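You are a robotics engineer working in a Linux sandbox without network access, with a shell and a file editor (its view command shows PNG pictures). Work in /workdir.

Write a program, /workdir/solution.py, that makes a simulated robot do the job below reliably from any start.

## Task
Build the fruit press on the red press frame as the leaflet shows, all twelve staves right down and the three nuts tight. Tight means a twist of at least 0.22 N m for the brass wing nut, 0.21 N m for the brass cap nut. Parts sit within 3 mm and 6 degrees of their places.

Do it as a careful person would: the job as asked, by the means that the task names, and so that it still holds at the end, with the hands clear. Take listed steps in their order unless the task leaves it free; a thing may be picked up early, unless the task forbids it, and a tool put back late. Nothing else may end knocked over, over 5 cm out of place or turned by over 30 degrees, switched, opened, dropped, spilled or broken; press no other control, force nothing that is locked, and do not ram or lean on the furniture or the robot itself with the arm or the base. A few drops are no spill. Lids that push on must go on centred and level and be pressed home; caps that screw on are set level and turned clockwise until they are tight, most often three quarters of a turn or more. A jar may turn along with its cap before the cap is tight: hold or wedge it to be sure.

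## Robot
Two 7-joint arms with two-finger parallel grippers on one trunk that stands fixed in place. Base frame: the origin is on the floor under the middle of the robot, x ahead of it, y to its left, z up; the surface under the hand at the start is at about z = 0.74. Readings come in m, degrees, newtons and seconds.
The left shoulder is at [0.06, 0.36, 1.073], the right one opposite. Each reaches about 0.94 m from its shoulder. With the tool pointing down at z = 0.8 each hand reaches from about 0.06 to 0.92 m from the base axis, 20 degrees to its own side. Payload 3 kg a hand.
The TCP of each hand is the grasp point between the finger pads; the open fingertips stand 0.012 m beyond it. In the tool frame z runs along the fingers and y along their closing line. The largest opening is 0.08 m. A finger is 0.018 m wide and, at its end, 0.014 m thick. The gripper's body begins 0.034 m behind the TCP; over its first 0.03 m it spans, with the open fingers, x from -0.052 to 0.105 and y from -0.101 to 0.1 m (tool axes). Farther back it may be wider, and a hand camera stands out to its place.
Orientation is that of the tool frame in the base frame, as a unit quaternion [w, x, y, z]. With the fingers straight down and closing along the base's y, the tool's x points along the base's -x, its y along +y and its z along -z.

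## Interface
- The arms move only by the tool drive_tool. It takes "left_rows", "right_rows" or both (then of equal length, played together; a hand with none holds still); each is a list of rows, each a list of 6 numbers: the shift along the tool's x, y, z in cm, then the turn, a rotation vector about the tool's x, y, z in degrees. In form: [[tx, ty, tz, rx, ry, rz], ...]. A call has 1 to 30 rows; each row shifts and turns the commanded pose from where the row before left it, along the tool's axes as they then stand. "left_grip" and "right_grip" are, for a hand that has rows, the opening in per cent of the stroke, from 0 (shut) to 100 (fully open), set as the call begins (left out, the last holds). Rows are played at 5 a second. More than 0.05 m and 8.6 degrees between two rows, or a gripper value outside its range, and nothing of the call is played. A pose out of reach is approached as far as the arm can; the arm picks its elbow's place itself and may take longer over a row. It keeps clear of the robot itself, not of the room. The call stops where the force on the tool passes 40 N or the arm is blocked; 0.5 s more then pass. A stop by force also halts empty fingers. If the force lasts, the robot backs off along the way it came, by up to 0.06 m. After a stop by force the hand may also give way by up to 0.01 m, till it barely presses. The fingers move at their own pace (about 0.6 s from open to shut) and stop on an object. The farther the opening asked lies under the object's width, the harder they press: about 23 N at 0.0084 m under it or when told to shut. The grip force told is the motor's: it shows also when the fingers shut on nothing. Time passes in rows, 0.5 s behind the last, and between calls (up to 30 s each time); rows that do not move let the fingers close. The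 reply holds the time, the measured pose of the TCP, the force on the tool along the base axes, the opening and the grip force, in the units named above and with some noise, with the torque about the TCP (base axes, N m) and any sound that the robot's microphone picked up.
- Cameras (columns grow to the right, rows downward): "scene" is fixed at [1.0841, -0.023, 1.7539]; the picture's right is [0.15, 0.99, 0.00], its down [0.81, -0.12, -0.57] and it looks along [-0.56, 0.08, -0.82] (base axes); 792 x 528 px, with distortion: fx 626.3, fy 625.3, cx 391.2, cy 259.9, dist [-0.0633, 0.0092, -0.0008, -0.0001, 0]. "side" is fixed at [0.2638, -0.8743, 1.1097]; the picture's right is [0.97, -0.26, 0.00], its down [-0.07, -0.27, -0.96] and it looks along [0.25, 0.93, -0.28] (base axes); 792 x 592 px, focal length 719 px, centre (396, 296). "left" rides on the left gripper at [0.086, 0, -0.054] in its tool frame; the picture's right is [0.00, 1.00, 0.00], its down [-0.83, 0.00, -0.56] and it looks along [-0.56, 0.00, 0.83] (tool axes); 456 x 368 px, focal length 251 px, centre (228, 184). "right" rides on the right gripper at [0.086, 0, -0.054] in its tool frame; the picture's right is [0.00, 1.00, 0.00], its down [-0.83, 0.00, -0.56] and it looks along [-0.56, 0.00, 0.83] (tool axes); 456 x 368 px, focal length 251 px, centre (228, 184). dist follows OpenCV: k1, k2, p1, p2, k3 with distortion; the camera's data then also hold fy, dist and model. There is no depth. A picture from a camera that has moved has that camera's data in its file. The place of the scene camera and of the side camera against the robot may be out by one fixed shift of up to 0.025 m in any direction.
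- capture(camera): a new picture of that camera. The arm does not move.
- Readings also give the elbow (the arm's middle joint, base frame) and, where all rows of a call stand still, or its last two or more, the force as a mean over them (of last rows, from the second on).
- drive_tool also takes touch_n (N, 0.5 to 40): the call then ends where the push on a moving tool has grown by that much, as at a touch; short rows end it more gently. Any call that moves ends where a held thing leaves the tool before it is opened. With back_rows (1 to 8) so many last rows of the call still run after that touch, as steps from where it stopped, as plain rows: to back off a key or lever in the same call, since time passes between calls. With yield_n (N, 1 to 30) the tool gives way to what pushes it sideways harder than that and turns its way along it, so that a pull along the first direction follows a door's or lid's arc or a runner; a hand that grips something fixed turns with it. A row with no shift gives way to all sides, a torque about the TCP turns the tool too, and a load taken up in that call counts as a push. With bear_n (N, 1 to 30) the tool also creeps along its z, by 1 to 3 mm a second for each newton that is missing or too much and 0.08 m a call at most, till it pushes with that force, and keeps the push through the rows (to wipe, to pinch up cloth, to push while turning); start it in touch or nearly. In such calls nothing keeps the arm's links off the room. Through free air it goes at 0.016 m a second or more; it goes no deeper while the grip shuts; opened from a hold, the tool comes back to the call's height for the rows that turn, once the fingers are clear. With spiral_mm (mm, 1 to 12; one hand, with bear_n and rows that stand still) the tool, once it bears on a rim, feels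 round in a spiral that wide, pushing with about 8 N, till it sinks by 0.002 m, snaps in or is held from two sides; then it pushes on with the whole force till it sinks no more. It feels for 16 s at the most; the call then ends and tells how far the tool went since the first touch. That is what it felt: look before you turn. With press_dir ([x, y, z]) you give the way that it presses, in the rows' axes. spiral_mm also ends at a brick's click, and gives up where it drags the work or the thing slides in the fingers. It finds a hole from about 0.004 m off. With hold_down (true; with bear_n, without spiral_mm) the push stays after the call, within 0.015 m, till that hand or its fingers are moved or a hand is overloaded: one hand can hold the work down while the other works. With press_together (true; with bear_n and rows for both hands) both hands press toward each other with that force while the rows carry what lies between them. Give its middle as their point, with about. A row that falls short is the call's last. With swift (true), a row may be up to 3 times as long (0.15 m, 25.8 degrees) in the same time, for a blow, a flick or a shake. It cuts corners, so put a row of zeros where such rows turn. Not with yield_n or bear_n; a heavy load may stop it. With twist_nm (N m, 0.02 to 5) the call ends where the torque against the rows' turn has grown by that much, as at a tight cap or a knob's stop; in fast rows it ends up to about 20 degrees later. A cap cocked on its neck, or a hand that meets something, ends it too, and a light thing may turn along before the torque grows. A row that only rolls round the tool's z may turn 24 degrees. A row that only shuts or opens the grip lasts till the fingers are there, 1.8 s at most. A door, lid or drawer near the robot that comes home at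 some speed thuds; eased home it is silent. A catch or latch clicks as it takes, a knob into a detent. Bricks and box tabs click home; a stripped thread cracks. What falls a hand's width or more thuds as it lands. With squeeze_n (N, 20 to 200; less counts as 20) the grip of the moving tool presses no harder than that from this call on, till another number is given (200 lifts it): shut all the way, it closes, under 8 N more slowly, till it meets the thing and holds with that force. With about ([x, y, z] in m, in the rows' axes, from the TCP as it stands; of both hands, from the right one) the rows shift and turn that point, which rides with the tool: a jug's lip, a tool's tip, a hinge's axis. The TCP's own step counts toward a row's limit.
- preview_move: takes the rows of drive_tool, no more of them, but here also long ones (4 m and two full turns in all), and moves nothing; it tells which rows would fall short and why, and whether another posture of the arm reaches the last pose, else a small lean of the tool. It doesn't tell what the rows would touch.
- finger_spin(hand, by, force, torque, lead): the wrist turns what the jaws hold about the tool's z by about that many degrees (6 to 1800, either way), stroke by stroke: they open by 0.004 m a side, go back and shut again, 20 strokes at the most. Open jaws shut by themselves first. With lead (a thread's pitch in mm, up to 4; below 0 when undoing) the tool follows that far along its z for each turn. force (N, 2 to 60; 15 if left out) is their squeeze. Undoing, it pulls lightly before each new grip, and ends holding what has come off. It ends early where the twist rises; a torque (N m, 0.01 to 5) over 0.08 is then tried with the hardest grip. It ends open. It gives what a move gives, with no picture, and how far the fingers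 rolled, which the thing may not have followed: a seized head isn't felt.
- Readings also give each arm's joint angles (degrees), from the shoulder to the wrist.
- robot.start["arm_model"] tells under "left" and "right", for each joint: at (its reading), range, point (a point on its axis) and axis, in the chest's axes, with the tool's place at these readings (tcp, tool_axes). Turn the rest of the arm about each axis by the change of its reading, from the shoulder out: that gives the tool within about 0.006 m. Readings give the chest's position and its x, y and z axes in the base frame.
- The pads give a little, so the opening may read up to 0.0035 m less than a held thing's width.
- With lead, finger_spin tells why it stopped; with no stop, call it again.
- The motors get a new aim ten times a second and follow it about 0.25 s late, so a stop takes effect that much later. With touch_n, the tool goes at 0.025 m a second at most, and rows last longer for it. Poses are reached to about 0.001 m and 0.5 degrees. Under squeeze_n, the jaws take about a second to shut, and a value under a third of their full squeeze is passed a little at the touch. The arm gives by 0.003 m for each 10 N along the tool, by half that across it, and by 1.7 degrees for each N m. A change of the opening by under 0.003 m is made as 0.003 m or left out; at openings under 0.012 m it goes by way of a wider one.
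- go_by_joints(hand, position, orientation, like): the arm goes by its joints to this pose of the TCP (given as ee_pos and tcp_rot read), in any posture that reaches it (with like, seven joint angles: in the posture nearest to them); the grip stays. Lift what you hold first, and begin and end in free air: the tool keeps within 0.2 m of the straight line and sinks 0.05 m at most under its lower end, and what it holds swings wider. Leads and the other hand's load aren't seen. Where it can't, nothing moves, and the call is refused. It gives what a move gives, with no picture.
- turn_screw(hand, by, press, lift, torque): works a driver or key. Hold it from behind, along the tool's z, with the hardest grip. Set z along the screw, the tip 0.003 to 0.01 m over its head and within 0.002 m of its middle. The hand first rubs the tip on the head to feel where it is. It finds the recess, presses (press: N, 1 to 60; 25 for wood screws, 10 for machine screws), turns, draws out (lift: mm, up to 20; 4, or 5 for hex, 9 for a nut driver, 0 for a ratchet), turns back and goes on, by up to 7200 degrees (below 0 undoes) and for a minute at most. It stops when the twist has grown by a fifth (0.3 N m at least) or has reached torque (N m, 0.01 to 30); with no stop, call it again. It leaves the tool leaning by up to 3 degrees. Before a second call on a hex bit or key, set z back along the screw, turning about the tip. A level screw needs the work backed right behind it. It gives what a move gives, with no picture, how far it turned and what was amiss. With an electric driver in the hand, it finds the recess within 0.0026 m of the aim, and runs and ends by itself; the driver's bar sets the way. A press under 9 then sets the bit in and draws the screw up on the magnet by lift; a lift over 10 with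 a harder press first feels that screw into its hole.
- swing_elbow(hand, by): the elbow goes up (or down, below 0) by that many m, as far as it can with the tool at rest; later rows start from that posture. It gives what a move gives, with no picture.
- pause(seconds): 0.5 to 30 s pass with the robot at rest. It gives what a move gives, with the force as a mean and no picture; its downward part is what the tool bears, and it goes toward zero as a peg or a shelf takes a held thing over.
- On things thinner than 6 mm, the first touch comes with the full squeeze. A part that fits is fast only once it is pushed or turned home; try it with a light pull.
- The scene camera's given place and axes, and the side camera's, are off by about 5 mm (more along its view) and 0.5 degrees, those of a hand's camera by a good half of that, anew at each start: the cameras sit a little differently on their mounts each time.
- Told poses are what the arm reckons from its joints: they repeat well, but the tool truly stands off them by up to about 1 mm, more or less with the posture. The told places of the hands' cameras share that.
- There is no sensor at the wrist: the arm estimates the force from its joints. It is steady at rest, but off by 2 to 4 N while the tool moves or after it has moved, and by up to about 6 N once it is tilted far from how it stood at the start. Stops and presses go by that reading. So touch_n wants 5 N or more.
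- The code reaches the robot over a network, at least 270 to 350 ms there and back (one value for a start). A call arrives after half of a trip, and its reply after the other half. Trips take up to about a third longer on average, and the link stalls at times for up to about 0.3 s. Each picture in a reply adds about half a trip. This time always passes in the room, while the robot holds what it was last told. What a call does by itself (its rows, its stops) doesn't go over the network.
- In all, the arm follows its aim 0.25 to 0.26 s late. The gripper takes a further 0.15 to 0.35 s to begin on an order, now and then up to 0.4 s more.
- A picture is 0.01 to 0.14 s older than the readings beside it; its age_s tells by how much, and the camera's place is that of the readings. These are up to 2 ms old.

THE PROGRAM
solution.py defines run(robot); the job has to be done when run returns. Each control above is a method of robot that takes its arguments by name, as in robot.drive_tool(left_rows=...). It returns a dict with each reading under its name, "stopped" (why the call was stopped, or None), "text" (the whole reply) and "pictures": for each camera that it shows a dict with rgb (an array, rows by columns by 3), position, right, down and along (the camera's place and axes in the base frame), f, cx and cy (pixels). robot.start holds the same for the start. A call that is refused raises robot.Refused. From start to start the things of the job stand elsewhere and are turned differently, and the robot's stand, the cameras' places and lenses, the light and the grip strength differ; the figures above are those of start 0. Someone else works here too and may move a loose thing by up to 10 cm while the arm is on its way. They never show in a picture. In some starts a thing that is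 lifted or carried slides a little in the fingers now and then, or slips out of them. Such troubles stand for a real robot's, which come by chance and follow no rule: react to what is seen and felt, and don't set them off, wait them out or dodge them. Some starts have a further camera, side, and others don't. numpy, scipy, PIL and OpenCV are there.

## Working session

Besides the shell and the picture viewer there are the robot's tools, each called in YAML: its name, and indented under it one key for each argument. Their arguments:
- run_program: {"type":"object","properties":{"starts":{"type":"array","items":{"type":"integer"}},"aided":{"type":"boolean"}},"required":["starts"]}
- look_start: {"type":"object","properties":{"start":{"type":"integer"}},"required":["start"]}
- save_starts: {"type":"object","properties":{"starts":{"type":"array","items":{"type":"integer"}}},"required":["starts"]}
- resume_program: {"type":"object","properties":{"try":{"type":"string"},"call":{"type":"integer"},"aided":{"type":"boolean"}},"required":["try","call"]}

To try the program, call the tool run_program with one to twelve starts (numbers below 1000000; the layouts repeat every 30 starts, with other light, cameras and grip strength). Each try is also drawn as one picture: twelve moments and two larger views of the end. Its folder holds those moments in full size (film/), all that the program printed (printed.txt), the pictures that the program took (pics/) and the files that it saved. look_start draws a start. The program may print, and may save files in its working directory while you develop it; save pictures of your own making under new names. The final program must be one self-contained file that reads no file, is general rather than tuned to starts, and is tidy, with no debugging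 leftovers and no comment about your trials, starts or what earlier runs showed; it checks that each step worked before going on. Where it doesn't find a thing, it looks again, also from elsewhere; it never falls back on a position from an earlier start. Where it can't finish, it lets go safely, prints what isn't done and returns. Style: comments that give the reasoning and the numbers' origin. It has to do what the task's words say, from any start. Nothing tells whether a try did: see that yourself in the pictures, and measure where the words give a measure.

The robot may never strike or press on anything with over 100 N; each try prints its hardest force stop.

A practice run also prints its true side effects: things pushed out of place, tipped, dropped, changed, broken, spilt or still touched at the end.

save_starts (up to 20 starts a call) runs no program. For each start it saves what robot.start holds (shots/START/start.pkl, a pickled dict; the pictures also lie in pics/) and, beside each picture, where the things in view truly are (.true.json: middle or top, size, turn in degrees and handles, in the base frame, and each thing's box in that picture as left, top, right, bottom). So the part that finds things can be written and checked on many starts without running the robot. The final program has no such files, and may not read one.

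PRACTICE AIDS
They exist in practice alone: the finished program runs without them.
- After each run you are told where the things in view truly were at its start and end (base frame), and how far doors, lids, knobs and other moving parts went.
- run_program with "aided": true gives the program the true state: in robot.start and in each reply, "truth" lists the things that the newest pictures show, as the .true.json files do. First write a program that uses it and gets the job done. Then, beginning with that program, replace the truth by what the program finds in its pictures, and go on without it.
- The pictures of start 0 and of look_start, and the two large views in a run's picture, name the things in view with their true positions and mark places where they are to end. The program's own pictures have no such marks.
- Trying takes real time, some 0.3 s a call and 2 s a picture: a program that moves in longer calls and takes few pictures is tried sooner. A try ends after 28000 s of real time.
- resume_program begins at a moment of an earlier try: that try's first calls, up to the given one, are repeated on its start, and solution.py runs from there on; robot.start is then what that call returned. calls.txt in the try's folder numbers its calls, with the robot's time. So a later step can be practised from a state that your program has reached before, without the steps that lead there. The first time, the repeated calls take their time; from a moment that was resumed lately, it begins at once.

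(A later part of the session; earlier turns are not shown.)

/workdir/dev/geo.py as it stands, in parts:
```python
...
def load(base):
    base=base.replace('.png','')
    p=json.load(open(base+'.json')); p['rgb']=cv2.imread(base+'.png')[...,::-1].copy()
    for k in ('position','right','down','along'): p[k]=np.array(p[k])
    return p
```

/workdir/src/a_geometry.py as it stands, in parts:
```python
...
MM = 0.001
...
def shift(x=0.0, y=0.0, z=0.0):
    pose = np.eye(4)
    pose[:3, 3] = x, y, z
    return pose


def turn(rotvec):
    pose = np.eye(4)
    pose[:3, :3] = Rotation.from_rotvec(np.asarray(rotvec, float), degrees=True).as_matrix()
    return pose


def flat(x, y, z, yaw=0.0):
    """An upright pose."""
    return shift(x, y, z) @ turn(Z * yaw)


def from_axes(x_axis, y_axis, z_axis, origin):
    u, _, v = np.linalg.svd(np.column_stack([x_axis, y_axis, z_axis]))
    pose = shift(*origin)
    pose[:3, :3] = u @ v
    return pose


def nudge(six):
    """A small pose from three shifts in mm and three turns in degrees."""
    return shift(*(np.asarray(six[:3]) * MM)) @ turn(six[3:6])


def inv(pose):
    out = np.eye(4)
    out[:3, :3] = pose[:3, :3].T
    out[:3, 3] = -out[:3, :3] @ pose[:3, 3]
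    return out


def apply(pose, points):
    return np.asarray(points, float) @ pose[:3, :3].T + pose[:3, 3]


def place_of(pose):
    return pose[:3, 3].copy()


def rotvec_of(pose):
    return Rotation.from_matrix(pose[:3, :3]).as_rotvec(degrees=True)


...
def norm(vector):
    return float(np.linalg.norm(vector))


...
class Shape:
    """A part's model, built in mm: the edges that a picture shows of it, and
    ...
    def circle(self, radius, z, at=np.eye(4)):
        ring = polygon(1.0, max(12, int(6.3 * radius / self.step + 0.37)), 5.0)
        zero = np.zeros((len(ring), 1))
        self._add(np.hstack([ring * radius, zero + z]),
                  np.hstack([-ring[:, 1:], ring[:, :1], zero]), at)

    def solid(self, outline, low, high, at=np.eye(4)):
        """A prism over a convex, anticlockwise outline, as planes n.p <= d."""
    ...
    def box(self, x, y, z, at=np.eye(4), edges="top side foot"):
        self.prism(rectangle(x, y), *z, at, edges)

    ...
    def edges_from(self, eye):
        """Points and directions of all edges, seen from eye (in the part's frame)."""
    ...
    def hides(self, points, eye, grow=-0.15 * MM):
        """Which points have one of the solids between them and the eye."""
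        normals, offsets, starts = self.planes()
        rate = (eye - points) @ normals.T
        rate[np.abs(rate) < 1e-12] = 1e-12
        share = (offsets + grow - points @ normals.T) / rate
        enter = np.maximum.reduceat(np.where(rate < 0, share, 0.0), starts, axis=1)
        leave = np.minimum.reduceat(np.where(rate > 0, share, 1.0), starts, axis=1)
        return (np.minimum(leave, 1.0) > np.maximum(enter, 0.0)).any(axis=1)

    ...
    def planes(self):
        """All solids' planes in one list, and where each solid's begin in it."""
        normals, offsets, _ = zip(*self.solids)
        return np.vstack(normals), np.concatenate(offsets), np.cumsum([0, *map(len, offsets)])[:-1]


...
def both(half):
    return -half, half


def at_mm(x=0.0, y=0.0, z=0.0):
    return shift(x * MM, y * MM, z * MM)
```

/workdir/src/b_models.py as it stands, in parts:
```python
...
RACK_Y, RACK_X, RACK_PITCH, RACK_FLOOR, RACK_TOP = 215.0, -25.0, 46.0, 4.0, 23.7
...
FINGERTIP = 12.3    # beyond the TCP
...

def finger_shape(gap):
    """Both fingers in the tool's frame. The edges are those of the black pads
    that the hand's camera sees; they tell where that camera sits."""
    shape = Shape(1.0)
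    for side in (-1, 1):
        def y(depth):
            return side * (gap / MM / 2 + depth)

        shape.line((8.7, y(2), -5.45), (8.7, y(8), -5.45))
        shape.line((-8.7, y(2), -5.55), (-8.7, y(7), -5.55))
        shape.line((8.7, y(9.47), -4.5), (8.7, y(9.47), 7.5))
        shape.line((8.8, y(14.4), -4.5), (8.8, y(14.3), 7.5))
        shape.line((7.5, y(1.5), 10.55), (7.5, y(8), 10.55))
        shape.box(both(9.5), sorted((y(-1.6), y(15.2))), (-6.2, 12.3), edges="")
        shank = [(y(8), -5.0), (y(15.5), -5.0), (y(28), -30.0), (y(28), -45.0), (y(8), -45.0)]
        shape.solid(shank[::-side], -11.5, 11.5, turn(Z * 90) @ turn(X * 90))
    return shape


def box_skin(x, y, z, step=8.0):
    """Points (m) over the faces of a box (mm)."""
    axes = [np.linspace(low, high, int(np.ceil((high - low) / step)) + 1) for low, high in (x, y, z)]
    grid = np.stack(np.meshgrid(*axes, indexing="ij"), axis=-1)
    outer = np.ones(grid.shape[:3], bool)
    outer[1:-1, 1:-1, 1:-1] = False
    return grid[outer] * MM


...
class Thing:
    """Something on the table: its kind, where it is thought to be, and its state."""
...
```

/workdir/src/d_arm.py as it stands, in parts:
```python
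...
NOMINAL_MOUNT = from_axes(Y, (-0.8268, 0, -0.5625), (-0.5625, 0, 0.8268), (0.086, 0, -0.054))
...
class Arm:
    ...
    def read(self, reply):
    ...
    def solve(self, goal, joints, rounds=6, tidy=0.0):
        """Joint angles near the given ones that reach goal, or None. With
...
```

View /workdir/v/s.png

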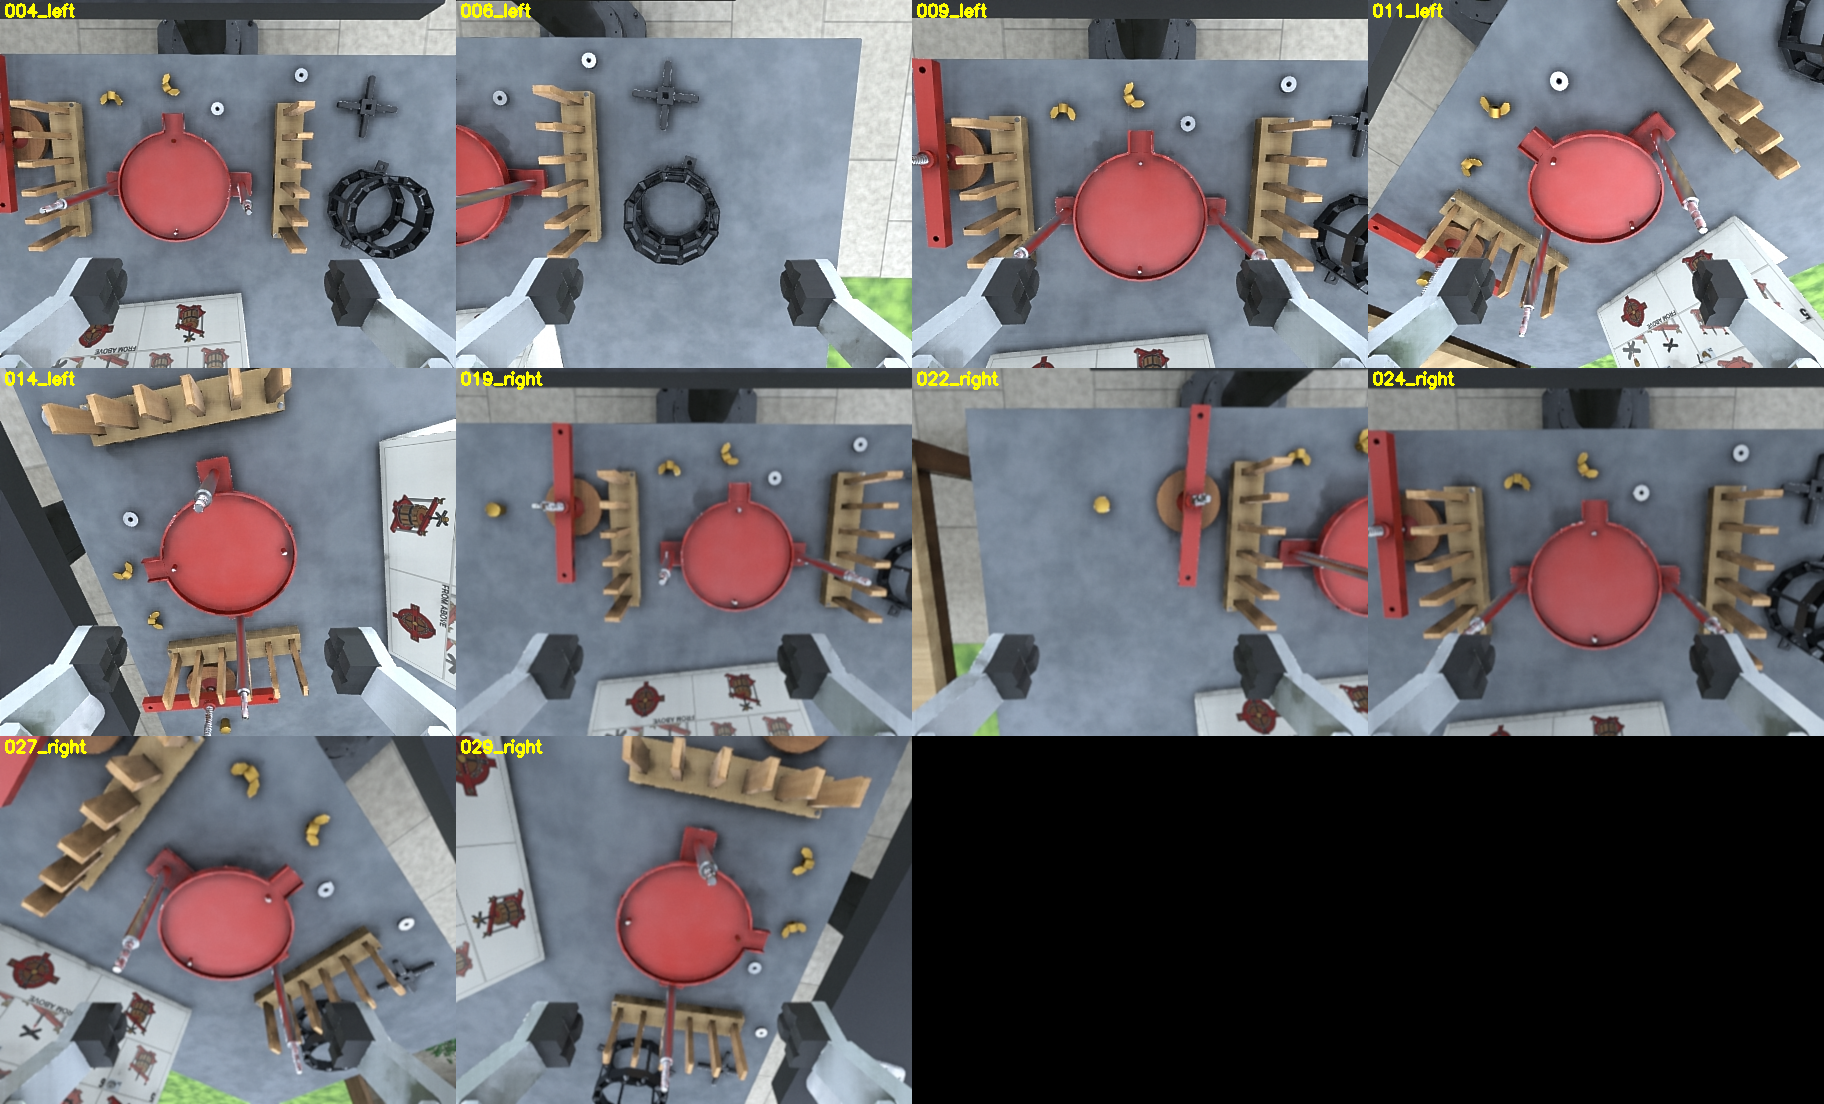

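```bash
cd /workdir; cat > dev/t1.py <<'E'
import pickle,numpy as np,sys
exec(open('src/a_geometry.py').read()+open('src/b_models.py').read()+open('src/d_arm.py').read())
np.set_printoptions(precision=3,suppress=True,linewidth=200)
class R: pass
for s in range(0,30,3):
    st=pickle.load(open(f'shots/{s}/start.pkl','rb'));r=R();r.start=st
    for h in('left','right'):
        p=st['pictures'][h];a=Arm(r,h);T=from_axes(p['right'],p['down'],p['along'],p['position']);M=inv(NOMINAL_MOUNT)@inv(a.pose)@T
        print(s,h,p['rgb'].shape,{k:v for k,v in p.items() if k not in('rgb','position','right','down','along')},place_of(M)*1000,rotvec_of(M),np.median(p['rgb'][100:240].reshape(-1,3),0))
E
python3 dev/t1.py; cat dev/ortho.py | head -30; ls -la --time-style=full-iso runs/008_start*/printed.txt
```

```text
0 left (368, 456, 3) {'f': 251.1, 'cx': 228.0, 'cy': 184.0, 'age_s': 0.032} [ 0.8    0.46  -1.051] [-0.119  0.058  0.09 ] [109. 105.  95.]
0 right (368, 456, 3) {'f': 251.1, 'cx': 228.0, 'cy': 184.0, 'age_s': 0.049} [ 0.4   -0.605 -0.533] [-0.07   0.085  0.07 ] [104.  99. 102.]
3 left (368, 456, 3) {'f': 251.1, 'cx': 228.0, 'cy': 184.0, 'age_s': 0.031} [-0.5  -0.02 -0.86] [0.033 0.097 0.052] [131. 137. 130.]
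3 right (368, 456, 3) {'f': 251.1, 'cx': 228.0, 'cy': 184.0, 'age_s': 0.036} [-0.1   -0.139  0.026] [0.041 0.075 0.052] [121. 117. 121.]
6 left (368, 456, 3) {'f': 251.1, 'cx': 228.0, 'cy': 184.0, 'age_s': 0.112} [-0.1    0.893 -0.602] [ 0.021 -0.023  0.012] [122. 126. 123.]
6 right (368, 456, 3) {'f': 251.1, 'cx': 228.0, 'cy': 184.0, 'age_s': 0.116} [ 0.4    0.021 -0.194] [0.053 0.028 0.062] [110.  95.  93.]
9 left (368, 456, 3) {'f': 251.1, 'cx': 228.0, 'cy': 184.0, 'age_s': 0.022} [ 0.229  0.863 -0.381] [ 0.008  0.084 -0.028] [128. 140. 147.]
9 right (368, 456, 3) {'f': 251.1, 'cx': 228.0, 'cy': 184.0, 'age_s': 0.04} [ 0.5    0.334 -0.136] [ 0.008  0.042 -0.012] [137. 141. 151.]
12 left (368, 456, 3) {'f': 251.1, 'cx': 228.0, 'cy': 184.0, 'age_s': 0.044} [ 0.4    0.424 -0.8  ] [-0.008  0.003  0.069] [153. 150. 139.]
12 right (368, 456, 3) {'f': 251.1, 'cx': 228.0, 'cy': 184.0, 'age_s': 0.038} [ 0.808 -0.228 -0.362] [-0.041 -0.016  0.088] [126. 128. 129.]
15 left (368, 456, 3) {'f': 251.1, 'cx': 228.0, 'cy': 184.0, 'age_s': 0.024} [ 0.527  0.175 -0.97 ] [-0.054  0.108 -0.013] [129. 147. 170.]
15 right (368, 456, 3) {'f': 251.1, 'cx': 228.0, 'cy': 184.0, 'age_s': 0.047} [ 0.    -0.771  0.41 ] [-0.08   0.047 -0.01 ] [134. 138. 155.]
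18 left (368, 456, 3) {'f': 251.1, 'cx': 228.0, 'cy': 184.0, 'age_s': 0.048} [ 0.3    0.976 -0.546] [ 0.013 -0.095  0.012] [120. 136. 129.]
18 right (368, 456, 3) {'f': 251.1, 'cx': 228.0, 'cy': 184.0, 'age_s': 0.052} [ 1.1    0.278 -0.053] [ 0.024 -0.125  0.062] [133. 140. 131.]
21 left (368, 456, 3) {'f': 251.1, 'cx': 228.0, 'cy': 184.0, 'age_s': 0.035} [-0.8    0.592 -1.048] [0.049 0.061 0.053] [124. 134. 141.]
21 right (368, 456, 3) {'f': 251.1, 'cx': 228.0, 'cy': 184.0, 'age_s': 0.016} [-0.6    0.251 -0.192] [0.049 0.04  0.103] [122. 120. 127.]
24 left (368, 456, 3) {'f': 251.1, 'cx': 228.0, 'cy': 184.0, 'age_s': 0.054} [-0.7    0.51  -1.105] [0.054 0.087 0.012] [139. 145. 141.]
24 right (368, 456, 3) {'f': 251.1, 'cx': 228.0, 'cy': 184.0, 'age_s': 0.051} [-0.4    0.109  0.195] [0.    0.017 0.046] [124.  97.  94.]
27 left (368, 456, 3) {'f': 251.1, 'cx': 228.0, 'cy': 184.0, 'age_s': 0.104} [ 0.517  0.036 -0.945] [-0.051  0.097 -0.024] [ 96. 101.  99.]
27 right (368, 456, 3) {'f': 251.1, 'cx': 228.0, 'cy': 184.0, 'age_s': 0.102} [ 0.    -0.418 -0.615] [0.04  0.018 0.031] [97. 95. 94.]
from ba import *
def ortho(p,o,au,av,ur,vr,ppm=8,tick=5,gain=1.0):
    """plane o+u*au+v*av (mm ranges), v up"""
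    o,au,av=map(lambda a:np.array(a,float),(o,au,av))
    u=np.arange(ur[0],ur[1],1/ppm);v=np.arange(vr[1],vr[0],-1/ppm)
    P=o+u[None,:,None]*au*1e-3+v[:,None,None]*av*1e-3
    uv=proj(p,P).astype('f4');im=cv2.remap(p['rgb'][...,::-1].copy(),uv[...,0],uv[...,1],cv2.INTER_CUBIC)
    im=np.clip(im.astype('f4')*gain,0,255).astype('u1')
    ov=im.copy()
    for a in range(int(np.ceil(ur[0]/tick))*tick,int(ur[1]),tick):
        x=int(round((a-ur[0])*ppm));cv2.line(ov,(x,0),(x,im.shape[0]),(0,255,0) if a%(2*tick)==0 else (255,255,0),1)
        if a%(2*tick)==0: cv2.putText(im,str(a),(x+1,10),0,.38,(0,255,255),1)
    for a in range(int(np.ceil(vr[0]/tick))*tick,int(vr[1]),tick):
        y=int(round((vr[1]-a)*ppm));cv2.line(ov,(0,y),(im.shape[1],y),(0,255,0) if a%(2*tick)==0 else (255,255,0),1)
        if a%(2*tick)==0: cv2.putText(im,str(a),(1,y-1),0,.38,(0,255,255),1)
    return cv2.addWeighted(im,.78,ov,.22,0)
def side(p,o,ur,vr,**k):
    d=np.array(o)-p['position'];d[2]=0;d/=np.linalg.norm(d)
    return ortho(p,o,[d[1],-d[0],0],[0,0,1],ur,vr,**k)
def row(ims):
    h=max(i.shape[0] for i in ims);return np.hstack([cv2.copyMakeBorder(i,0,h-i.shape[0],0,4,0) for i in ims])
def col(ims):
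    w=max(i.shape[1] for i in ims);return np.vstack([cv2.copyMakeBorder(i,0,4,0,w-i.shape[1],0) for i in ims])
A='../runs/004_start2/pics/';B='../runs/005_start2/pics/'
-rw-r--r-- 1 agent agent 0 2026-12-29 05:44:54.037497767 +0000 runs/008_start0/printed.txt
-rw-r--r-- 1 agent agent 0 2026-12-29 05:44:40.486635745 +0000 runs/008_start10/printed.txt
-rw-r--r-- 1 agent agent 0 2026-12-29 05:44:39.736452939 +0000 runs/008_start16/printed.txt
-rw-r--r-- 1 agent agent 0 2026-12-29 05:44:54.110233413 +0000 runs/008_start2/printed.txt
-rw-r--r-- 1 agent agent 0 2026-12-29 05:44:39.176706119 +0000 runs/008_start25/printed.txt
-rw-r--r-- 1 agent agent 0 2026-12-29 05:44:39.328706125 +0000 runs/008_start5/printed.txt
```

```bash
cd /workdir; python3 - <<'E'
import re
s=open('src/a_geometry.py').read()
s=s.replace('''    pose[:3, :3] = Rotation.from_rotvec(np.asarray(rotvec, float), degrees=True).as_matrix()
''','''    pose[:3, :3] = cv2.Rodrigues(np.radians(np.asarray(rotvec, float)))[0]
''')
open('src/a_geometry.py','w').write(s)
E
cat > src/c_vision.py <<'E'


# --------------------------------------------------------------------------
# Seeing. Colour tells roughly where a part is; the edges of its model, fitted
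# to those of the picture, then give its pose to a fraction of a pixel.
# --------------------------------------------------------------------------

def ramp(value, start, full):
    return np.clip((value - start) / (full - start), 0.0, 1.0)


class View:
    """A picture of a hand's camera, with the tool's pose at that moment."""

    def __init__(self, picture, arm):
        self.arm, self.tool = arm, arm.pose.copy()
        self.fingers = finger_shape(round(arm.gap, 4))
        self.image = cv2.GaussianBlur(picture["rgb"].astype(np.float32), (0, 0), 0.6)
        # Pixel centres lie half a pixel off the corner-based cx and cy.
        self.lens = np.array([[picture["f"], 0, picture["cx"] - 0.5],
                              [0, picture["f"], picture["cy"] - 0.5], [0, 0, 1]])

    @property
    def camera(self):
        return self.tool @ self.arm.mount

    def pixels(self, points):
        """Where points of the camera's frame fall in the picture."""
        return points[..., :2] / np.maximum(points[..., 2:], 0.005) * self.lens[0, 0] + self.lens[:2, 2]

    def shows(self, points):
        rows, columns = self.image.shape[:2]
        spots = self.pixels(points)
        return (points[:, 2] > 0.02) & (spots > 4).all(axis=1) & (spots < (columns - 5, rows - 5)).all(axis=1)

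    def blockers(self, things):
        """The fingers and the things, as shapes with poses in the camera's frame."""
        return [(self.fingers, inv(self.arm.mount))] + [
            (thing.shape, inv(self.camera) @ thing.pose) for thing in things]

    def open_to(self, points, blockers):
        """Which points of the camera's frame the picture shows unhidden."""
        seen = self.shows(points)
        for shape, pose in blockers:
            if seen.any():
                local = inv(pose)
                seen[seen] = ~shape.hides(apply(local, points[seen]), place_of(local))
        return seen

    def edges(self, shape, pose, blockers):
        """The visible edge points of a shape at a pose in the camera's frame,
        with their edges' directions."""
        points, tangents = shape.edges_from(place_of(inv(pose)))
        seen = self.open_to(apply(pose, points), [(shape, pose), *blockers])
        return points[seen], tangents[seen]

    def across(self, points, tangents):
        """Pixels of edge points of the camera's frame, and the normals there."""
        spots = self.pixels(points)
        along = self.pixels(points + tangents * 1e-4) - spots
        along /= np.linalg.norm(along, axis=-1, keepdims=True) + 1e-12
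        return spots, along[..., ::-1] * (1, -1)

    def search(self, spots, normals, reach):
        """Along each normal: the offset of the best step in colour, and its size."""
        offsets = np.arange(-reach - 1, reach + 1.01, 0.5)
        line = spots[:, None] + offsets[:, None] * normals[:, None]
        along = (normals[:, ::-1] * (1, -1))[:, None]
        profile = sum(cv2.remap(self.image, (line + k * along).astype(np.float32), None,
                                cv2.INTER_CUBIC, borderMode=cv2.BORDER_REPLICATE)
                      for k in (-1, 0, 1)) / 3
        slope = np.linalg.norm(profile[:, 2:] - profile[:, :-2], axis=2)
        before, here, after = slope[:, :-2], slope[:, 1:-1], slope[:, 2:]
        peak = (here >= before) & (here > after) & (here > 3.0)
        offset = offsets[2:-2] + peak * 0.25 * (before - after) / np.minimum(before - 2 * here + after, -1e-6)
        merit = peak * np.sqrt(here) * np.exp(-0.5 * (offset / (0.6 * reach)) ** 2)
        best = np.arange(len(spots)), merit.argmax(axis=1)
        return offset[best], here[best] * peak[best]

    def cover(self, blockers):
        """A mask of the pixels that these shapes take up."""
        mask = np.zeros(self.image.shape[:2], np.uint8)
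        for shape, pose in blockers:
            for _, _, corners in shape.solids:
                corners = apply(pose, corners)
                if corners[:, 2].max() > 0.02:
                    spots = np.round(self.pixels(corners)).astype(np.int32)
                    cv2.fillConvexPoly(mask, cv2.convexHull(spots), 1)
        return cv2.dilate(mask, np.ones((3, 3), np.uint8)) > 0

    def from_above(self, image, corner, step, size):
        """An image of this view, resampled over a level grid of the base frame."""
        pose = inv(self.camera)
        plane = self.lens @ np.column_stack([pose[:3, 0] * step, pose[:3, 1] * step, apply(pose, corner)])
        return cv2.warpPerspective(image, plane, size, flags=cv2.WARP_INVERSE_MAP | cv2.INTER_LINEAR)


class Fit:
    """Fits models' edges to pictures.

    sights: (view, shape, pose_of, blockers) each, where pose_of(x) is the
    shape's pose in the camera's frame. spreads: how far each number of x (mm or
    degrees) may be expected off 0. reaches: the search's width in each round."""

    def __init__(self, sights, spreads, reaches=(5, 3, 2, 1.5)):
        self.x = np.zeros(len(spreads))
        prior = np.diag(1.0 / np.asarray(spreads, float) ** 2)
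        self.doubt, self.match, self.count = np.asarray(spreads, float), 0.0, 0
        for reach in reaches:
            parts = [self.measure(*sight, reach) for sight in sights]
            parts = [part for part in parts if part is not None]
            if not parts:
                return
            miss, slopes, trust = (np.concatenate(column) for column in zip(*parts))
            step = np.zeros(len(self.x))
            for _ in range(8):
                # Cauchy weights; an edge point is good to about half a pixel.
                weight = 4 * trust / (1 + ((miss - slopes @ step) / (0.25 * reach)) ** 2)
                normal = (slopes.T * weight) @ slopes + prior
                step = np.linalg.solve(normal, (slopes.T * weight) @ miss - prior @ self.x)
            self.x = self.x + step
        self.doubt = np.sqrt(np.diag(np.linalg.inv(normal)))
        self.match = float(np.mean(trust / (1 + ((miss - slopes @ step) / 0.7) ** 4)))
        self.count = len(miss)

    def measure(self, view, shape, pose_of, blockers, reach):
        pose = pose_of(self.x)
        points, tangents = view.edges(shape, pose, blockers)
        if len(points) == 0:
            return None
        points = apply(pose, points)
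        spots, normals = view.across(points, tangents @ pose[:3, :3].T)
        miss, size = view.search(spots, normals, reach)
        # How each point's pixel goes along its normal as the point moves.
        pull = np.column_stack([normals, -np.sum(normals * points[:, :2], axis=1) / points[:, 2]])
        pull *= view.lens[0, 0] / points[:, 2:]
        back = inv(pose)
        changes = np.array([pose_of(self.x + 1e-3 * basis) @ back - np.eye(4) for basis in np.eye(len(self.x))])
        lever = pull[:, :, None] * np.column_stack([points, np.ones(len(points))])[:, None]
        slopes = lever.reshape(-1, 12) @ changes[:, :3].reshape(-1, 12).T / 1e-3
        return miss, slopes, np.minimum(size / 12.0, 1.0)
E
python3 - <<'E'
s=open('/workdir/src/b_models.py').read()
s=s.replace('def finger_shape(gap):','@functools.lru_cache(maxsize=32)\ndef finger_shape(gap):')
open('/workdir/src/b_models.py','w').write(s)
E
cat > dev/lib.py <<'E'
import pickle,sys,glob,time,os,json
for _f in sorted(glob.glob('/workdir/src/[a-z]_*.py')): exec(compile(open(_f).read(),_f,'exec'))
np.set_printoptions(precision=3,suppress=True,linewidth=200)
class R: pass
def fake(s):
    r=R();r.start=pickle.load(open(f'/workdir/shots/{s%30}/start.pkl','rb'));return r
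def survey(d):
    c,out,truth=pickle.load(open(d+'/views.pkl','rb'));r=fake(int(d.split('start')[-1]));arms={h:Arm(r,h) for h in('left','right')};vs=[]
    for h,pose,gap,pic in out:
        a=arms[h];a.pose=pose;a.gap=gap;vs.append(View(pic,a))
    return c,arms,vs,truth
def row(ims):
    h=max(i.shape[0] for i in ims);return np.hstack([cv2.copyMakeBorder(i,0,h-i.shape[0],0,4,0) for i in ims])
def col(ims):
    w=max(i.shape[1] for i in ims);return np.vstack([cv2.copyMakeBorder(i,0,4,0,w-i.shape[1],0) for i in ims])
def grid(ims,n): return col([row(ims[k:k+n]) for k in range(0,len(ims),n)])
def draw(v,things,at=None,size=None,scale=2,fingers=False,text='',block=None,gamma=1,dot=8):
    size=size or v.image.shape[1::-1]
    o=np.zeros(2) if at is None else np.round(v.pixels(apply(inv(v.camera),at))-np.array(size)/2)
    im=cv2.warpAffine(v.image[...,::-1].copy(),np.array([[scale,0,-o[0]*scale],[0,scale,-o[1]*scale]],float),(int(size[0]*scale),int(size[1]*scale)),flags=cv2.INTER_CUBIC)
    im=(255*(np.clip(im,0,255)/255.)**gamma).astype('u1');B=v.blockers(things if block is None else block)
    for sh,T in v.blockers(things)[0 if fingers else 1:]:
        P,_=v.edges(sh,T,B if sh is not v.fingers else [])
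        for q in (v.pixels(apply(T,P))-o)*scale: cv2.circle(im,tuple(int(a) for a in np.round(q*8)),dot,(0,255,0),-1,cv2.LINE_AA,3)
    cv2.putText(im,text,(2,14),0,.45,(0,255,255),1);return im
E
cat > dev/t2.py <<'E'
exec(open('/workdir/dev/lib.py').read())
def rig(frame):
    racks=[Thing('rack',frame.pose@at_mm(RACK_X,s*RACK_Y),'fixed') for s in(-1,1)]
    staves=[Thing('stave',r.pose@at_mm((k-2.5)*RACK_PITCH,0,RACK_FLOOR)) for r in racks for k in range(6)]
    return racks,staves
for d in sorted(glob.glob('runs/008_*')):
    c,arms,vs,truth=survey(d);t0=time.time();print(d,c)
    for h,a in arms.items():
        v=[v for v in vs if v.arm is a][0];m=a.mount
        f=Fit([(v,v.fingers,lambda x:inv(m@nudge([*x,0,0,0])),[])],[5,5,5],(14,10,6,4,3,2,1.5));a.mount=m@nudge([*f.x,0,0,0]);print(h,f.x,f.doubt,f.match,f.count)
    frame=Thing('frame',flat(c[0],c[1],.74));racks,staves=rig(frame);things=[frame]+racks+staves
    for h,a in arms.items():
      for rep in range(2):
        mine=[v for v in vs if v.arm is a];m=a.mount;n=len(mine);sights=[]
        for k,v in enumerate(mine):
            B=v.blockers(things)
            for t in [frame]+racks:
                sights.append((v,t.shape,lambda x,v=v,k=k,t=t:inv(shift(*x[10+3*k:13+3*k]*MM)@v.tool@m@nudge(x[:6]))@frame.pose@nudge([*x[6:9],0,0,x[9]])@inv(frame.pose)@t.pose,[b for b,o in zip(B,[None]+things) if o is not t]))
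        sights.append((mine[0],mine[0].fingers,lambda x:inv(m@nudge(x[:6])),[]))
        f=Fit(sights,[3,3,3,.5,.5,.5,5,5,3,1]+[.4]*3*n,(4,3,2,1.5));a.mount=m@nudge(f.x[:6]);M=inv(NOMINAL_MOUNT)@a.mount
      print(h,place_of(M)/MM,rotvec_of(M),f.x[6:10],f.doubt[:10],round(f.match,2),f.count,np.abs(f.x[10:]).max().round(2))
    print(time.time()-t0)
    if 'start10' in d: cv2.imwrite('v/s.png',grid([draw(vs[k],things,fingers=True) for k in(2,3,7,9)],2))
E
python3 dev/t2.py
```

```text
runs/008_start0 [0.55 0.   0.76]
left [0. 0. 0.] [5. 5. 5.] 0.0 0
right [0. 0. 0.] [5. 5. 5.] 0.0 0
left [-0.556  1.442 -3.168] [ 0.132 -0.018  0.038] [-0.321 -0.56   0.516 -0.069] [0.382 0.506 1.151 0.018 0.026 0.056 0.319 0.358 1.207 0.058] 0.89 3294 0.34
right [-0.318 -0.657  2.091] [ 0.286 -0.299 -0.062] [-0.089  0.007  0.546 -0.001] [0.391 0.509 1.159 0.02  0.027 0.058 0.32  0.361 1.217 0.061] 0.78 3293 0.5
1.1314682960510254
runs/008_start10 [0.5  0.   0.76]
left [0. 0. 0.] [5. 5. 5.] 0.0 0
right [0. 0. 0.] [5. 5. 5.] 0.0 0
left [1.367 0.57  4.933] [ 0.178 -0.363 -0.253] [-0.889 -0.48  -1.363 -0.123] [0.378 0.514 1.173 0.019 0.027 0.056 0.323 0.361 1.228 0.059] 0.87 3308 0.51
right [ 1.416 -2.511  1.749] [-0.029  0.029 -0.077] [-0.326 -0.05   0.573  0.131] [0.39  0.516 1.161 0.02  0.029 0.059 0.322 0.36  1.218 0.062] 0.7 3316 0.64
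0.995568037033081
runs/008_start16 [0.5  0.05 0.76]
left [0. 0. 0.] [5. 5. 5.] 0.0 0
right [0. 0. 0.] [5. 5. 5.] 0.0 0
left [-3.49  -0.22   2.125] [ 0.067 -0.011  0.197] [-0.429 -0.168 -0.67  -0.084] [0.389 0.506 1.177 0.018 0.027 0.056 0.32  0.361 1.232 0.058] 0.86 3326 0.69
right [-0.362 -1.375 -7.467] [0.187 0.259 0.41 ] [-0.223  0.598  0.067  0.041] [0.388 0.511 1.155 0.02  0.03  0.061 0.321 0.361 1.209 0.064] 0.71 3309 0.4
0.9717423915863037
runs/008_start2 [ 0.5  -0.05  0.76]
left [0. 0. 0.] [5. 5. 5.] 0.0 0
right [0. 0. 0.] [5. 5. 5.] 0.0 0
left [ 1.41  -1.942 -0.494] [-0.164 -0.247 -0.315] [ 0.345 -0.502 -0.41   0.037] [0.376 0.512 1.154 0.018 0.027 0.057 0.321 0.359 1.212 0.06 ] 0.89 3286 0.5
right [-1.955  0.457 -6.534] [0.259 0.358 0.101] [-0.106  0.327 -0.536  0.153] [0.382 0.499 1.15  0.018 0.027 0.055 0.318 0.356 1.202 0.058] 0.87 3338 0.41
0.8800835609436035
runs/008_start25 [0.6  0.   0.76]
left [0. 0. 0.] [5. 5. 5.] 0.0 0
right [0. 0. 0.] [5. 5. 5.] 0.0 0
left [-0.649 -0.574 -1.385] [-0.054 -0.03  -0.297] [-0.32  -0.171  0.502 -0.033] [0.388 0.517 1.151 0.019 0.028 0.057 0.32  0.362 1.209 0.06 ] 0.79 3225 0.56
right [-1.312 -1.114  1.141] [-0.034  0.182 -0.419] [0.12  0.554 0.73  0.109] [0.393 0.521 1.158 0.021 0.029 0.058 0.321 0.362 1.217 0.061] 0.71 3238 0.48
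0.9200994968414307
runs/008_start5 [ 0.55 -0.05  0.76]
left [0. 0. 0.] [5. 5. 5.] 0.0 0
right [0. 0. 0.] [5. 5. 5.] 0.0 0
left [ 1.355 -0.93   6.063] [ 0.049 -0.436  0.084] [ 0.186 -0.189  0.191  0.079] [0.374 0.509 1.162 0.018 0.025 0.056 0.32  0.361 1.219 0.058] 0.9 3285 0.66
right [ 0.364 -1.508  5.574] [-0.073  0.13   0.129] [ 0.255 -0.237  0.921  0.021] [0.383 0.507 1.154 0.019 0.027 0.055 0.318 0.359 1.21  0.058] 0.84 3283 0.36
0.9594302177429199
```

```bash
cd /workdir; python3 - <<'E'
s=open('/workdir/src/b_models.py').read()
a=s.index('@functools.lru_cache(maxsize=32)\ndef finger_shape');b=s.index('def box_skin')
s=s[:a]+'''def pad_shape(gap):
    """The edges of the black pads that a hand's camera sees, in the tool's
    frame. Their places are known, so they tell where that camera sits."""
    shape = Shape(1.0)
    for side in (-1, 1):
        at = turn(X * 0) @ at_mm(y=side * gap / MM / 2)
        shape.line((8.7, side * 2, -5.45), (8.7, side * 8, -5.45), at)
        shape.line((-8.7, side * 2, -5.55), (-8.7, side * 7, -5.55), at)
        shape.line((8.7, side * 9.47, -4.5), (8.7, side * 9.47, 7.5), at)
        shape.line((8.8, side * 14.4, -4.5), (8.8, side * 14.3, 7.5), at)
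        shape.line((7.5, side * 1.5, 10.55), (7.5, side * 8, 10.55), at)
    return shape


@functools.lru_cache(maxsize=32)
def finger_shape(gap):
    """What both fingers hide, in the tool's frame, with a little to spare."""
    shape = Shape(1.0)
    for angle in (0, 180):
        at = turn(Z * angle) @ at_mm(y=gap / MM / 2)
        shape.box(both(9.5), (-1.6, 15.2), (-6.2, FINGERTIP), at, "")
        shank = [(8.0, -5.0), (8.0, -45.0), (28.0, -45.0), (28.0, -30.0), (15.5, -5.0)]
        shape.solid(shank, -11.5, 11.5, at @ turn(Z * 90) @ turn(X * 90))
    return shape


'''.replace('turn(X * 0) @ ','')+s[b:]
open('/workdir/src/b_models.py','w').write(s)
s=open('/workdir/src/a_geometry.py').read()
s=s.replace('''        normals, offsets, starts = self.planes()
        rate =''','''        if not self.solids:
            return np.zeros(len(points), bool)
        normals, offsets, starts = self.planes()
        rate =''')
open('/workdir/src/a_geometry.py','w').write(s)
s=open('dev/t2.py').read().replace('(v,v.fingers,','(v,pad_shape(.08),').replace('mine[0].fingers','pad_shape(.08)')
s=s[:s.index("    if 'start10'")]+'''    if 'start10' in d or 'start16' in d:
        for k in (2,7):
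            v=vs[k];im=draw(v,things+[],scale=2);P=pad_shape(.08).points
            for q in v.pixels(apply(inv(v.arm.mount),P))*2: cv2.circle(im,tuple(int(a) for a in np.round(q*8)),8,(0,255,0),-1,cv2.LINE_AA,3)
            m=cv2.resize(v.cover(v.blockers([])).astype('u1'),None,fx=2,fy=2);cv2.drawContours(im,cv2.findContours(m,0,1)[0],-1,(255,0,0),1);ims.append(im)
cv2.imwrite('v/s.png',grid(ims,2))
'''
s=s.replace('for d in sorted','ims=[]\nfor d in sorted').replace('f.doubt[:10],','')
open('dev/t2.py','w').write(s)
E
python3 dev/t2.py
```

```text
runs/008_start0 [0.55 0.   0.76]
left [-0.519  0.522 -2.277] [0.033 0.033 0.065] 0.9406779001061779 82
right [-0.781 -1.457  2.455] [0.032 0.04  0.07 ] 0.7888064688061928 82
left [-0.463  0.737 -2.363] [ 0.122 -0.018  0.022] [-0.562 -0.43  -0.418 -0.053] 0.89 3379 0.38
right [-0.33  -0.984  2.199] [ 0.27  -0.294 -0.082] [-0.266 -0.006  0.389  0.018] 0.78 3378 0.45
1.1624157428741455
runs/008_start10 [0.5  0.   0.76]
left [-1.407 -0.956 -0.17 ] [0.038 0.046 0.085] 0.5705671548789285 82
right [ 1.533 -2.665  1.977] [0.034 0.035 0.064] 0.8460569216471769 82
left [1.443 0.904 3.766] [ 0.178 -0.359 -0.253] [-0.816 -0.313 -0.178 -0.121] 0.87 3390 0.53
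right [ 1.486 -2.704  1.994] [-0.026  0.016 -0.02 ] [-0.317 -0.121  0.297  0.071] 0.71 3403 0.62
1.0622122287750244
runs/008_start16 [0.5  0.05 0.76]
left [ 1.044 -0.431  1.622] [0.044 0.045 0.088] 0.4885187318775935 82
right [ 1.981 -0.316 -3.004] [0.039 0.049 0.094] 0.5742175836341784 82
left [ 1.211 -0.398  1.269] [ 0.049 -0.144  0.15 ] [ 0.752  2.509  0.187 -0.053] 0.84 3413 2.85
right [ 1.709  0.022 -3.146] [0.292 0.23  0.203] [-0.293  2.563 -3.772  0.234] 0.67 3377 2.15
1.0866305828094482
runs/008_start2 [ 0.5  -0.05  0.76]
left [ 1.469 -1.803 -0.957] [0.032 0.038 0.067] 0.7881648299041392 82
right [ 1.426  1.202 -2.324] [0.043 0.046 0.095] 0.5927440251589775 82
left [ 1.621 -1.925 -1.094] [-0.171 -0.255 -0.3  ] [ 0.317 -0.324  0.18   0.02 ] 0.89 3369 0.39
right [-1.253  0.429 -6.336] [0.269 0.335 0.096] [-0.333  0.695 -0.78   0.152] 0.86 3406 0.47
1.0887079238891602
runs/008_start25 [0.6  0.   0.76]
left [-0.619 -0.91  -0.788] [0.033 0.036 0.066] 0.8677736277809465 82
right [-0.546 -1.484  0.663] [0.035 0.04  0.073] 0.7607636641090232 82
left [-0.798 -0.972 -0.806] [-0.068 -0.037 -0.23 ] [-0.627 -0.35  -0.121 -0.093] 0.79 3315 0.53
right [-1.222 -1.581  0.714] [-0.05   0.151 -0.359] [-0.011  0.231  1.002  0.045] 0.71 3329 0.54
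1.0811004638671875
runs/008_start5 [ 0.55 -0.05  0.76]
left [-2.023 -2.382  1.832] [0.039 0.055 0.1  ] 0.5033821819836325 82
right [0.683 0.348 2.695] [0.035 0.06  0.099] 0.5633444304082789 82
left [ 1.452 -0.954  6.108] [ 0.043 -0.454  0.156] [ 0.052 -0.267  0.159  0.007] 0.9 3366 0.67
right [0.51  0.126 2.936] [-0.048  0.132  0.076] [ 0.67  -0.085  3.79   0.081] 0.84 3349 0.68
1.0555789470672607
```

View /workdir/v/s.png

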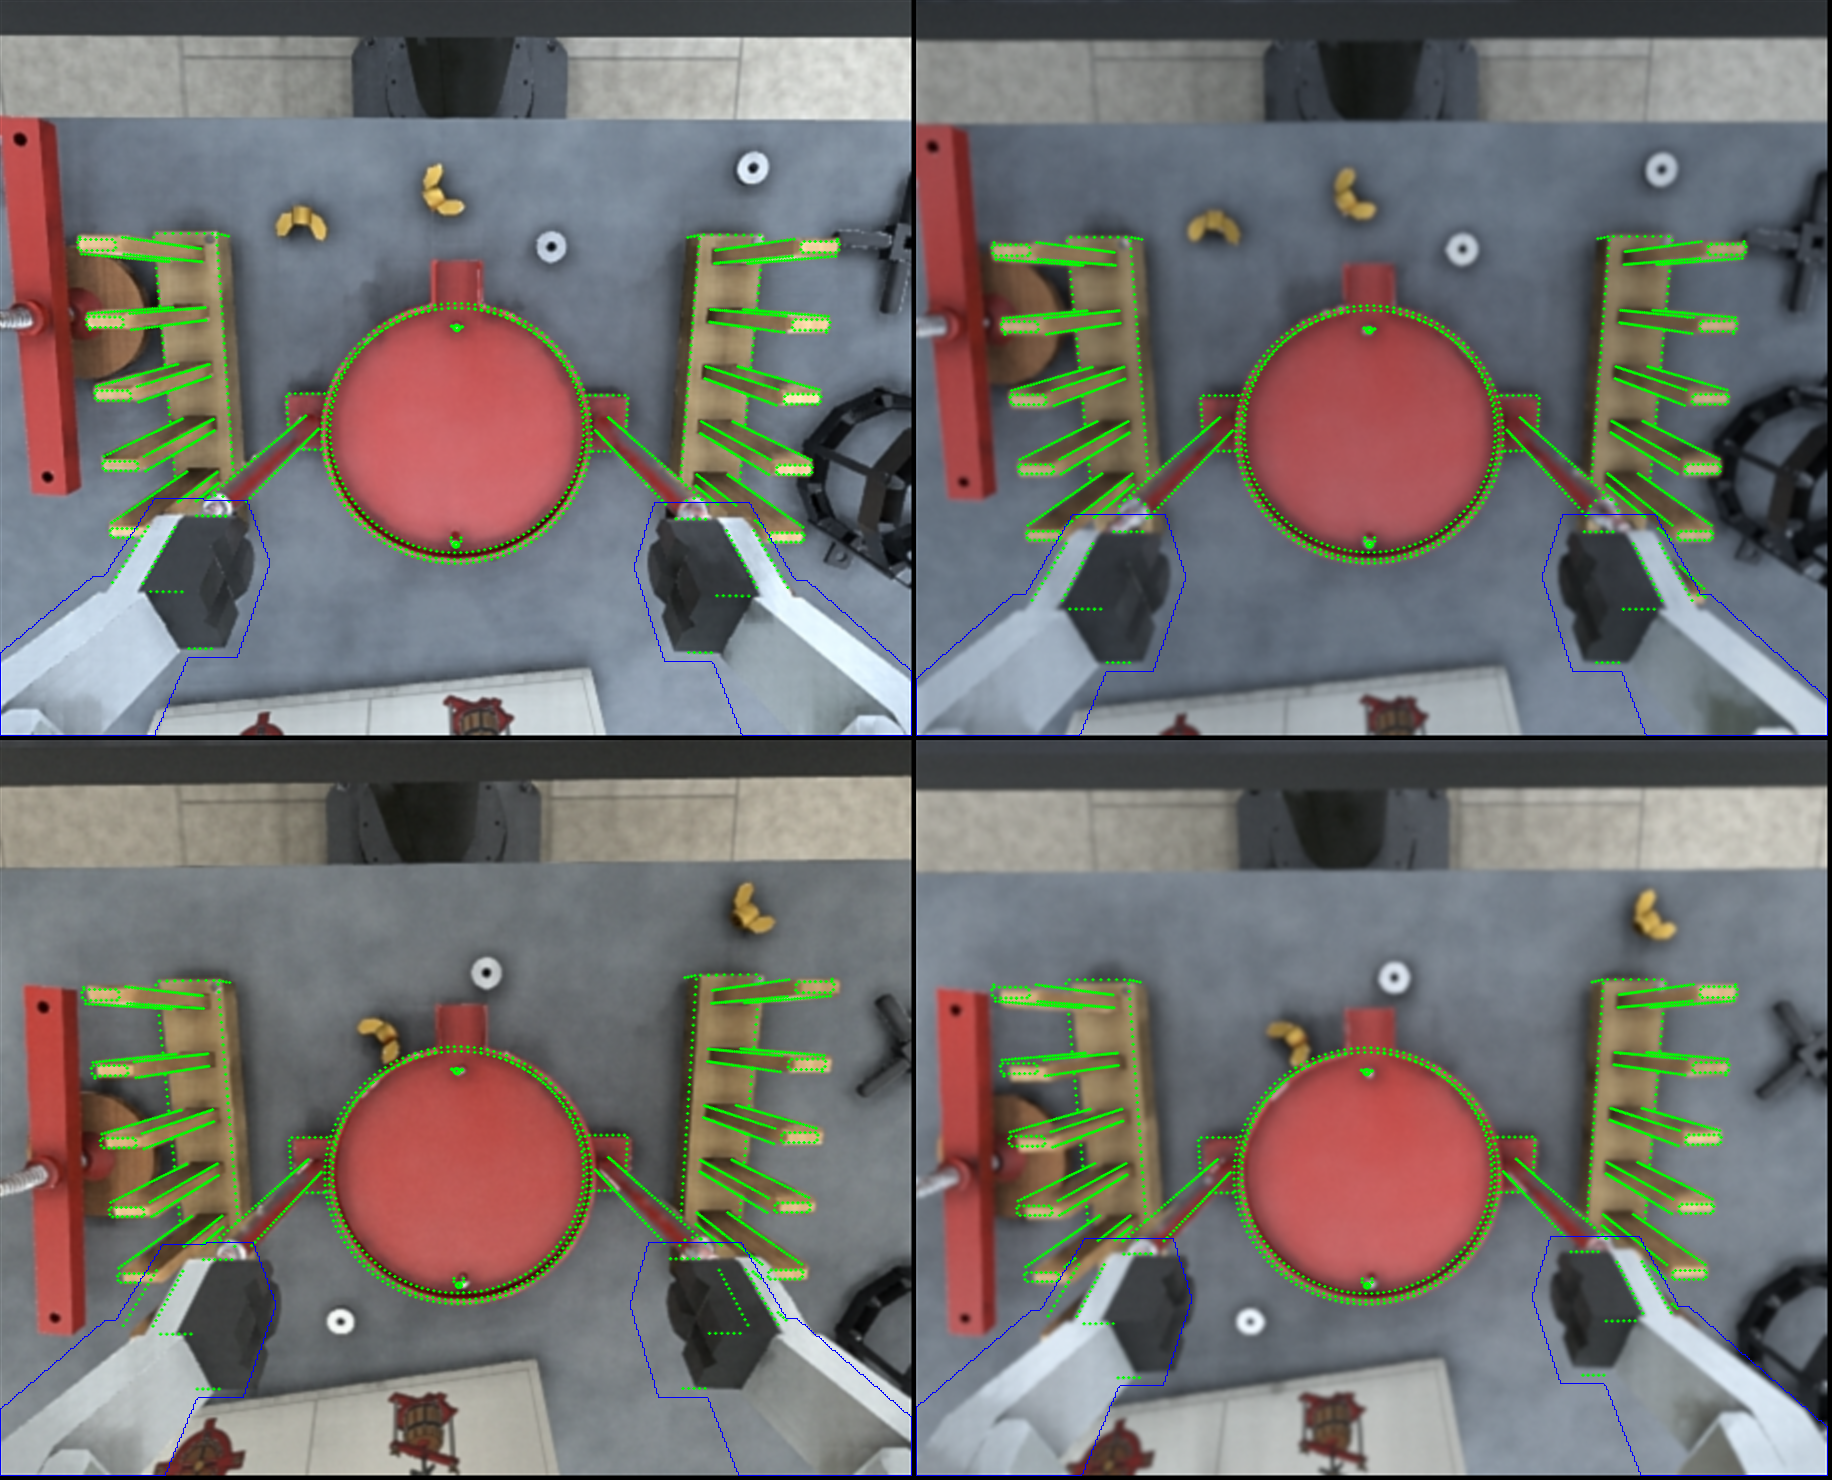

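```bash
cd /workdir; python3 - <<'E'
s=open('/workdir/src/c_vision.py').read()
s=s.replace('''    def cover(self, blockers):''','''    @functools.cached_property
    def grain(self):
        """The direction of the colour steps at each pixel, as a doubled angle so
        that dark-to-light and light-to-dark agree. Steps under 5 levels fade."""
        right, down = (cv2.Sobel(self.image, cv2.CV_32F, *order) / 8 for order in ((1, 0), (0, 1)))
        xx, yy, xy = (product.sum(axis=2) for product in (right * right, down * down, right * down))
        return cv2.GaussianBlur(np.dstack([xx - yy, 2 * xy]) / (xx + yy + 25.0)[..., None], (0, 0), 0.8)

    def scan(self, shape, pose, offsets, blockers):
        """How well a shape's edges agree with the picture's when it is moved by
        each of the offsets, all in the camera's frame: a sum, and of how many."""
        points, tangents = self.edges(shape, pose, blockers)
        if len(points) == 0:
            return np.zeros(len(offsets)), 0
        keep = slice(None, None, len(points) // 160 + 1)
        points, tangents = apply(pose, points[keep]), tangents[keep] @ pose[:3, :3].T
        nx, ny = self.across(points, tangents)[1].T
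        found = cv2.remap(self.grain, self.pixels(points + offsets[:, None]).astype(np.float32), None,
                          cv2.INTER_LINEAR)
        return found[..., 0] @ (nx * nx - ny * ny) + found[..., 1] @ (2 * nx * ny), len(points)

    def cover(self, blockers):''')
s+='''

def lattice(*reaches, step):
    """Offsets out to the given reach along each axis."""
    axes = [np.arange(-round(reach / step), round(reach / step) + 1) * step for reach in reaches]
    return np.stack(np.meshgrid(*axes, indexing="ij"), axis=-1).reshape(-1, len(axes))


def calibrate_on_pads(view):
    """Finds where a camera sits on its hand from the open fingers' pads."""
    pads, pose = pad_shape(view.gap), inv(NOMINAL_MOUNT)
    offsets = lattice(7 * MM, 7 * MM, 12 * MM, step=0.5 * MM)
    rough = NOMINAL_MOUNT @ shift(*-offsets[view.scan(pads, pose, offsets, [])[0].argmax()])
    fit = Fit([(view, pads, lambda x: inv(rough @ at_mm(*x)), [])], [2.0] * 3, (3, 2, 1.5))
    view.arm.mount = rough @ at_mm(*fit.x)
    return fit.match
'''
s=s.replace("self.arm, self.tool = arm, arm.pose.copy()","self.arm, self.tool, self.gap = arm, arm.pose.copy(), arm.gap")
open('/workdir/src/c_vision.py','w').write(s)
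s=open('dev/t2.py').read()
a=s.index('        f=Fit([(v,pad');b=s.index('    frame=Thing')
s=s[:a]+"        q=calibrate_on_pads(v);print(h,place_of(inv(m)@a.mount)/MM,q)\n"+s[b:s.index("    if 'start10'")]
open('dev/t2.py','w').write(s)
E
python3 dev/t2.py
cat > dev/t3.py <<'E'
exec(open('/workdir/dev/lib.py').read())
for s in range(30):
    r=fake(s);o=[]
    for h in('left','right'):
        a=Arm(r,h);v=View(r.start['pictures'][h],a);q=calibrate_on_pads(v);o+=[place_of(inv(NOMINAL_MOUNT)@a.mount)/MM,round(q,2)]
    print(s,*o)
E
python3 dev/t3.py
```

```text
runs/008_start0 [0.55 0.   0.76]Traceback (most recent call last):
  File "/workdir/dev/t2.py", line 11, in <module>
    q=calibrate_on_pads(v);print(h,place_of(inv(m)@a.mount)/MM,q)
  File "/workdir/src/c_vision.py", line 175, in calibrate_on_pads
    rough = NOMINAL_MOUNT @ shift(*-offsets[view.scan(pads, pose, offsets, [])[0].argmax()])
                                            ~~~~~~~~~^^^^^^^^^^^^^^^^^^^^^^^^^
  File "/workdir/src/c_vision.py", line 97, in scan
    found = cv2.remap(self.grain, self.pixels(points + offsets[:, None]).astype(np.float32), None,
                      cv2.INTER_LINEAR)
cv2.error: OpenCV(4.12.0) /io/opencv/modules/imgproc/src/imgwarp.cpp:1713: error: (-215:Assertion failed) dst.cols < SHRT_MAX && dst.rows < SHRT_MAX && src.cols < SHRT_MAX && src.rows < SHRT_MAX in function 'remap'

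Traceback (most recent call last):
  File "/workdir/dev/t3.py", line 5, in <module>
    a=Arm(r,h);v=View(r.start['pictures'][h],a);q=calibrate_on_pads(v);o+=[place_of(inv(NOMINAL_MOUNT)@a.mount)/MM,round(q,2)]
                                                  ~~~~~~~~~~~~~~~~~^^^
  File "/workdir/src/c_vision.py", line 175, in calibrate_on_pads
    rough = NOMINAL_MOUNT @ shift(*-offsets[view.scan(pads, pose, offsets, [])[0].argmax()])
                                            ~~~~~~~~~^^^^^^^^^^^^^^^^^^^^^^^^^
  File "/workdir/src/c_vision.py", line 97, in scan
    found = cv2.remap(self.grain, self.pixels(points + offsets[:, None]).astype(np.float32), None,
cv2.error: OpenCV(4.12.0) /io/opencv/modules/imgproc/src/imgwarp.cpp:1713: error: (-215:Assertion failed) dst.cols < SHRT_MAX && dst.rows < SHRT_MAX && src.cols < SHRT_MAX && src.rows < SHRT_MAX in function 'remap'
```

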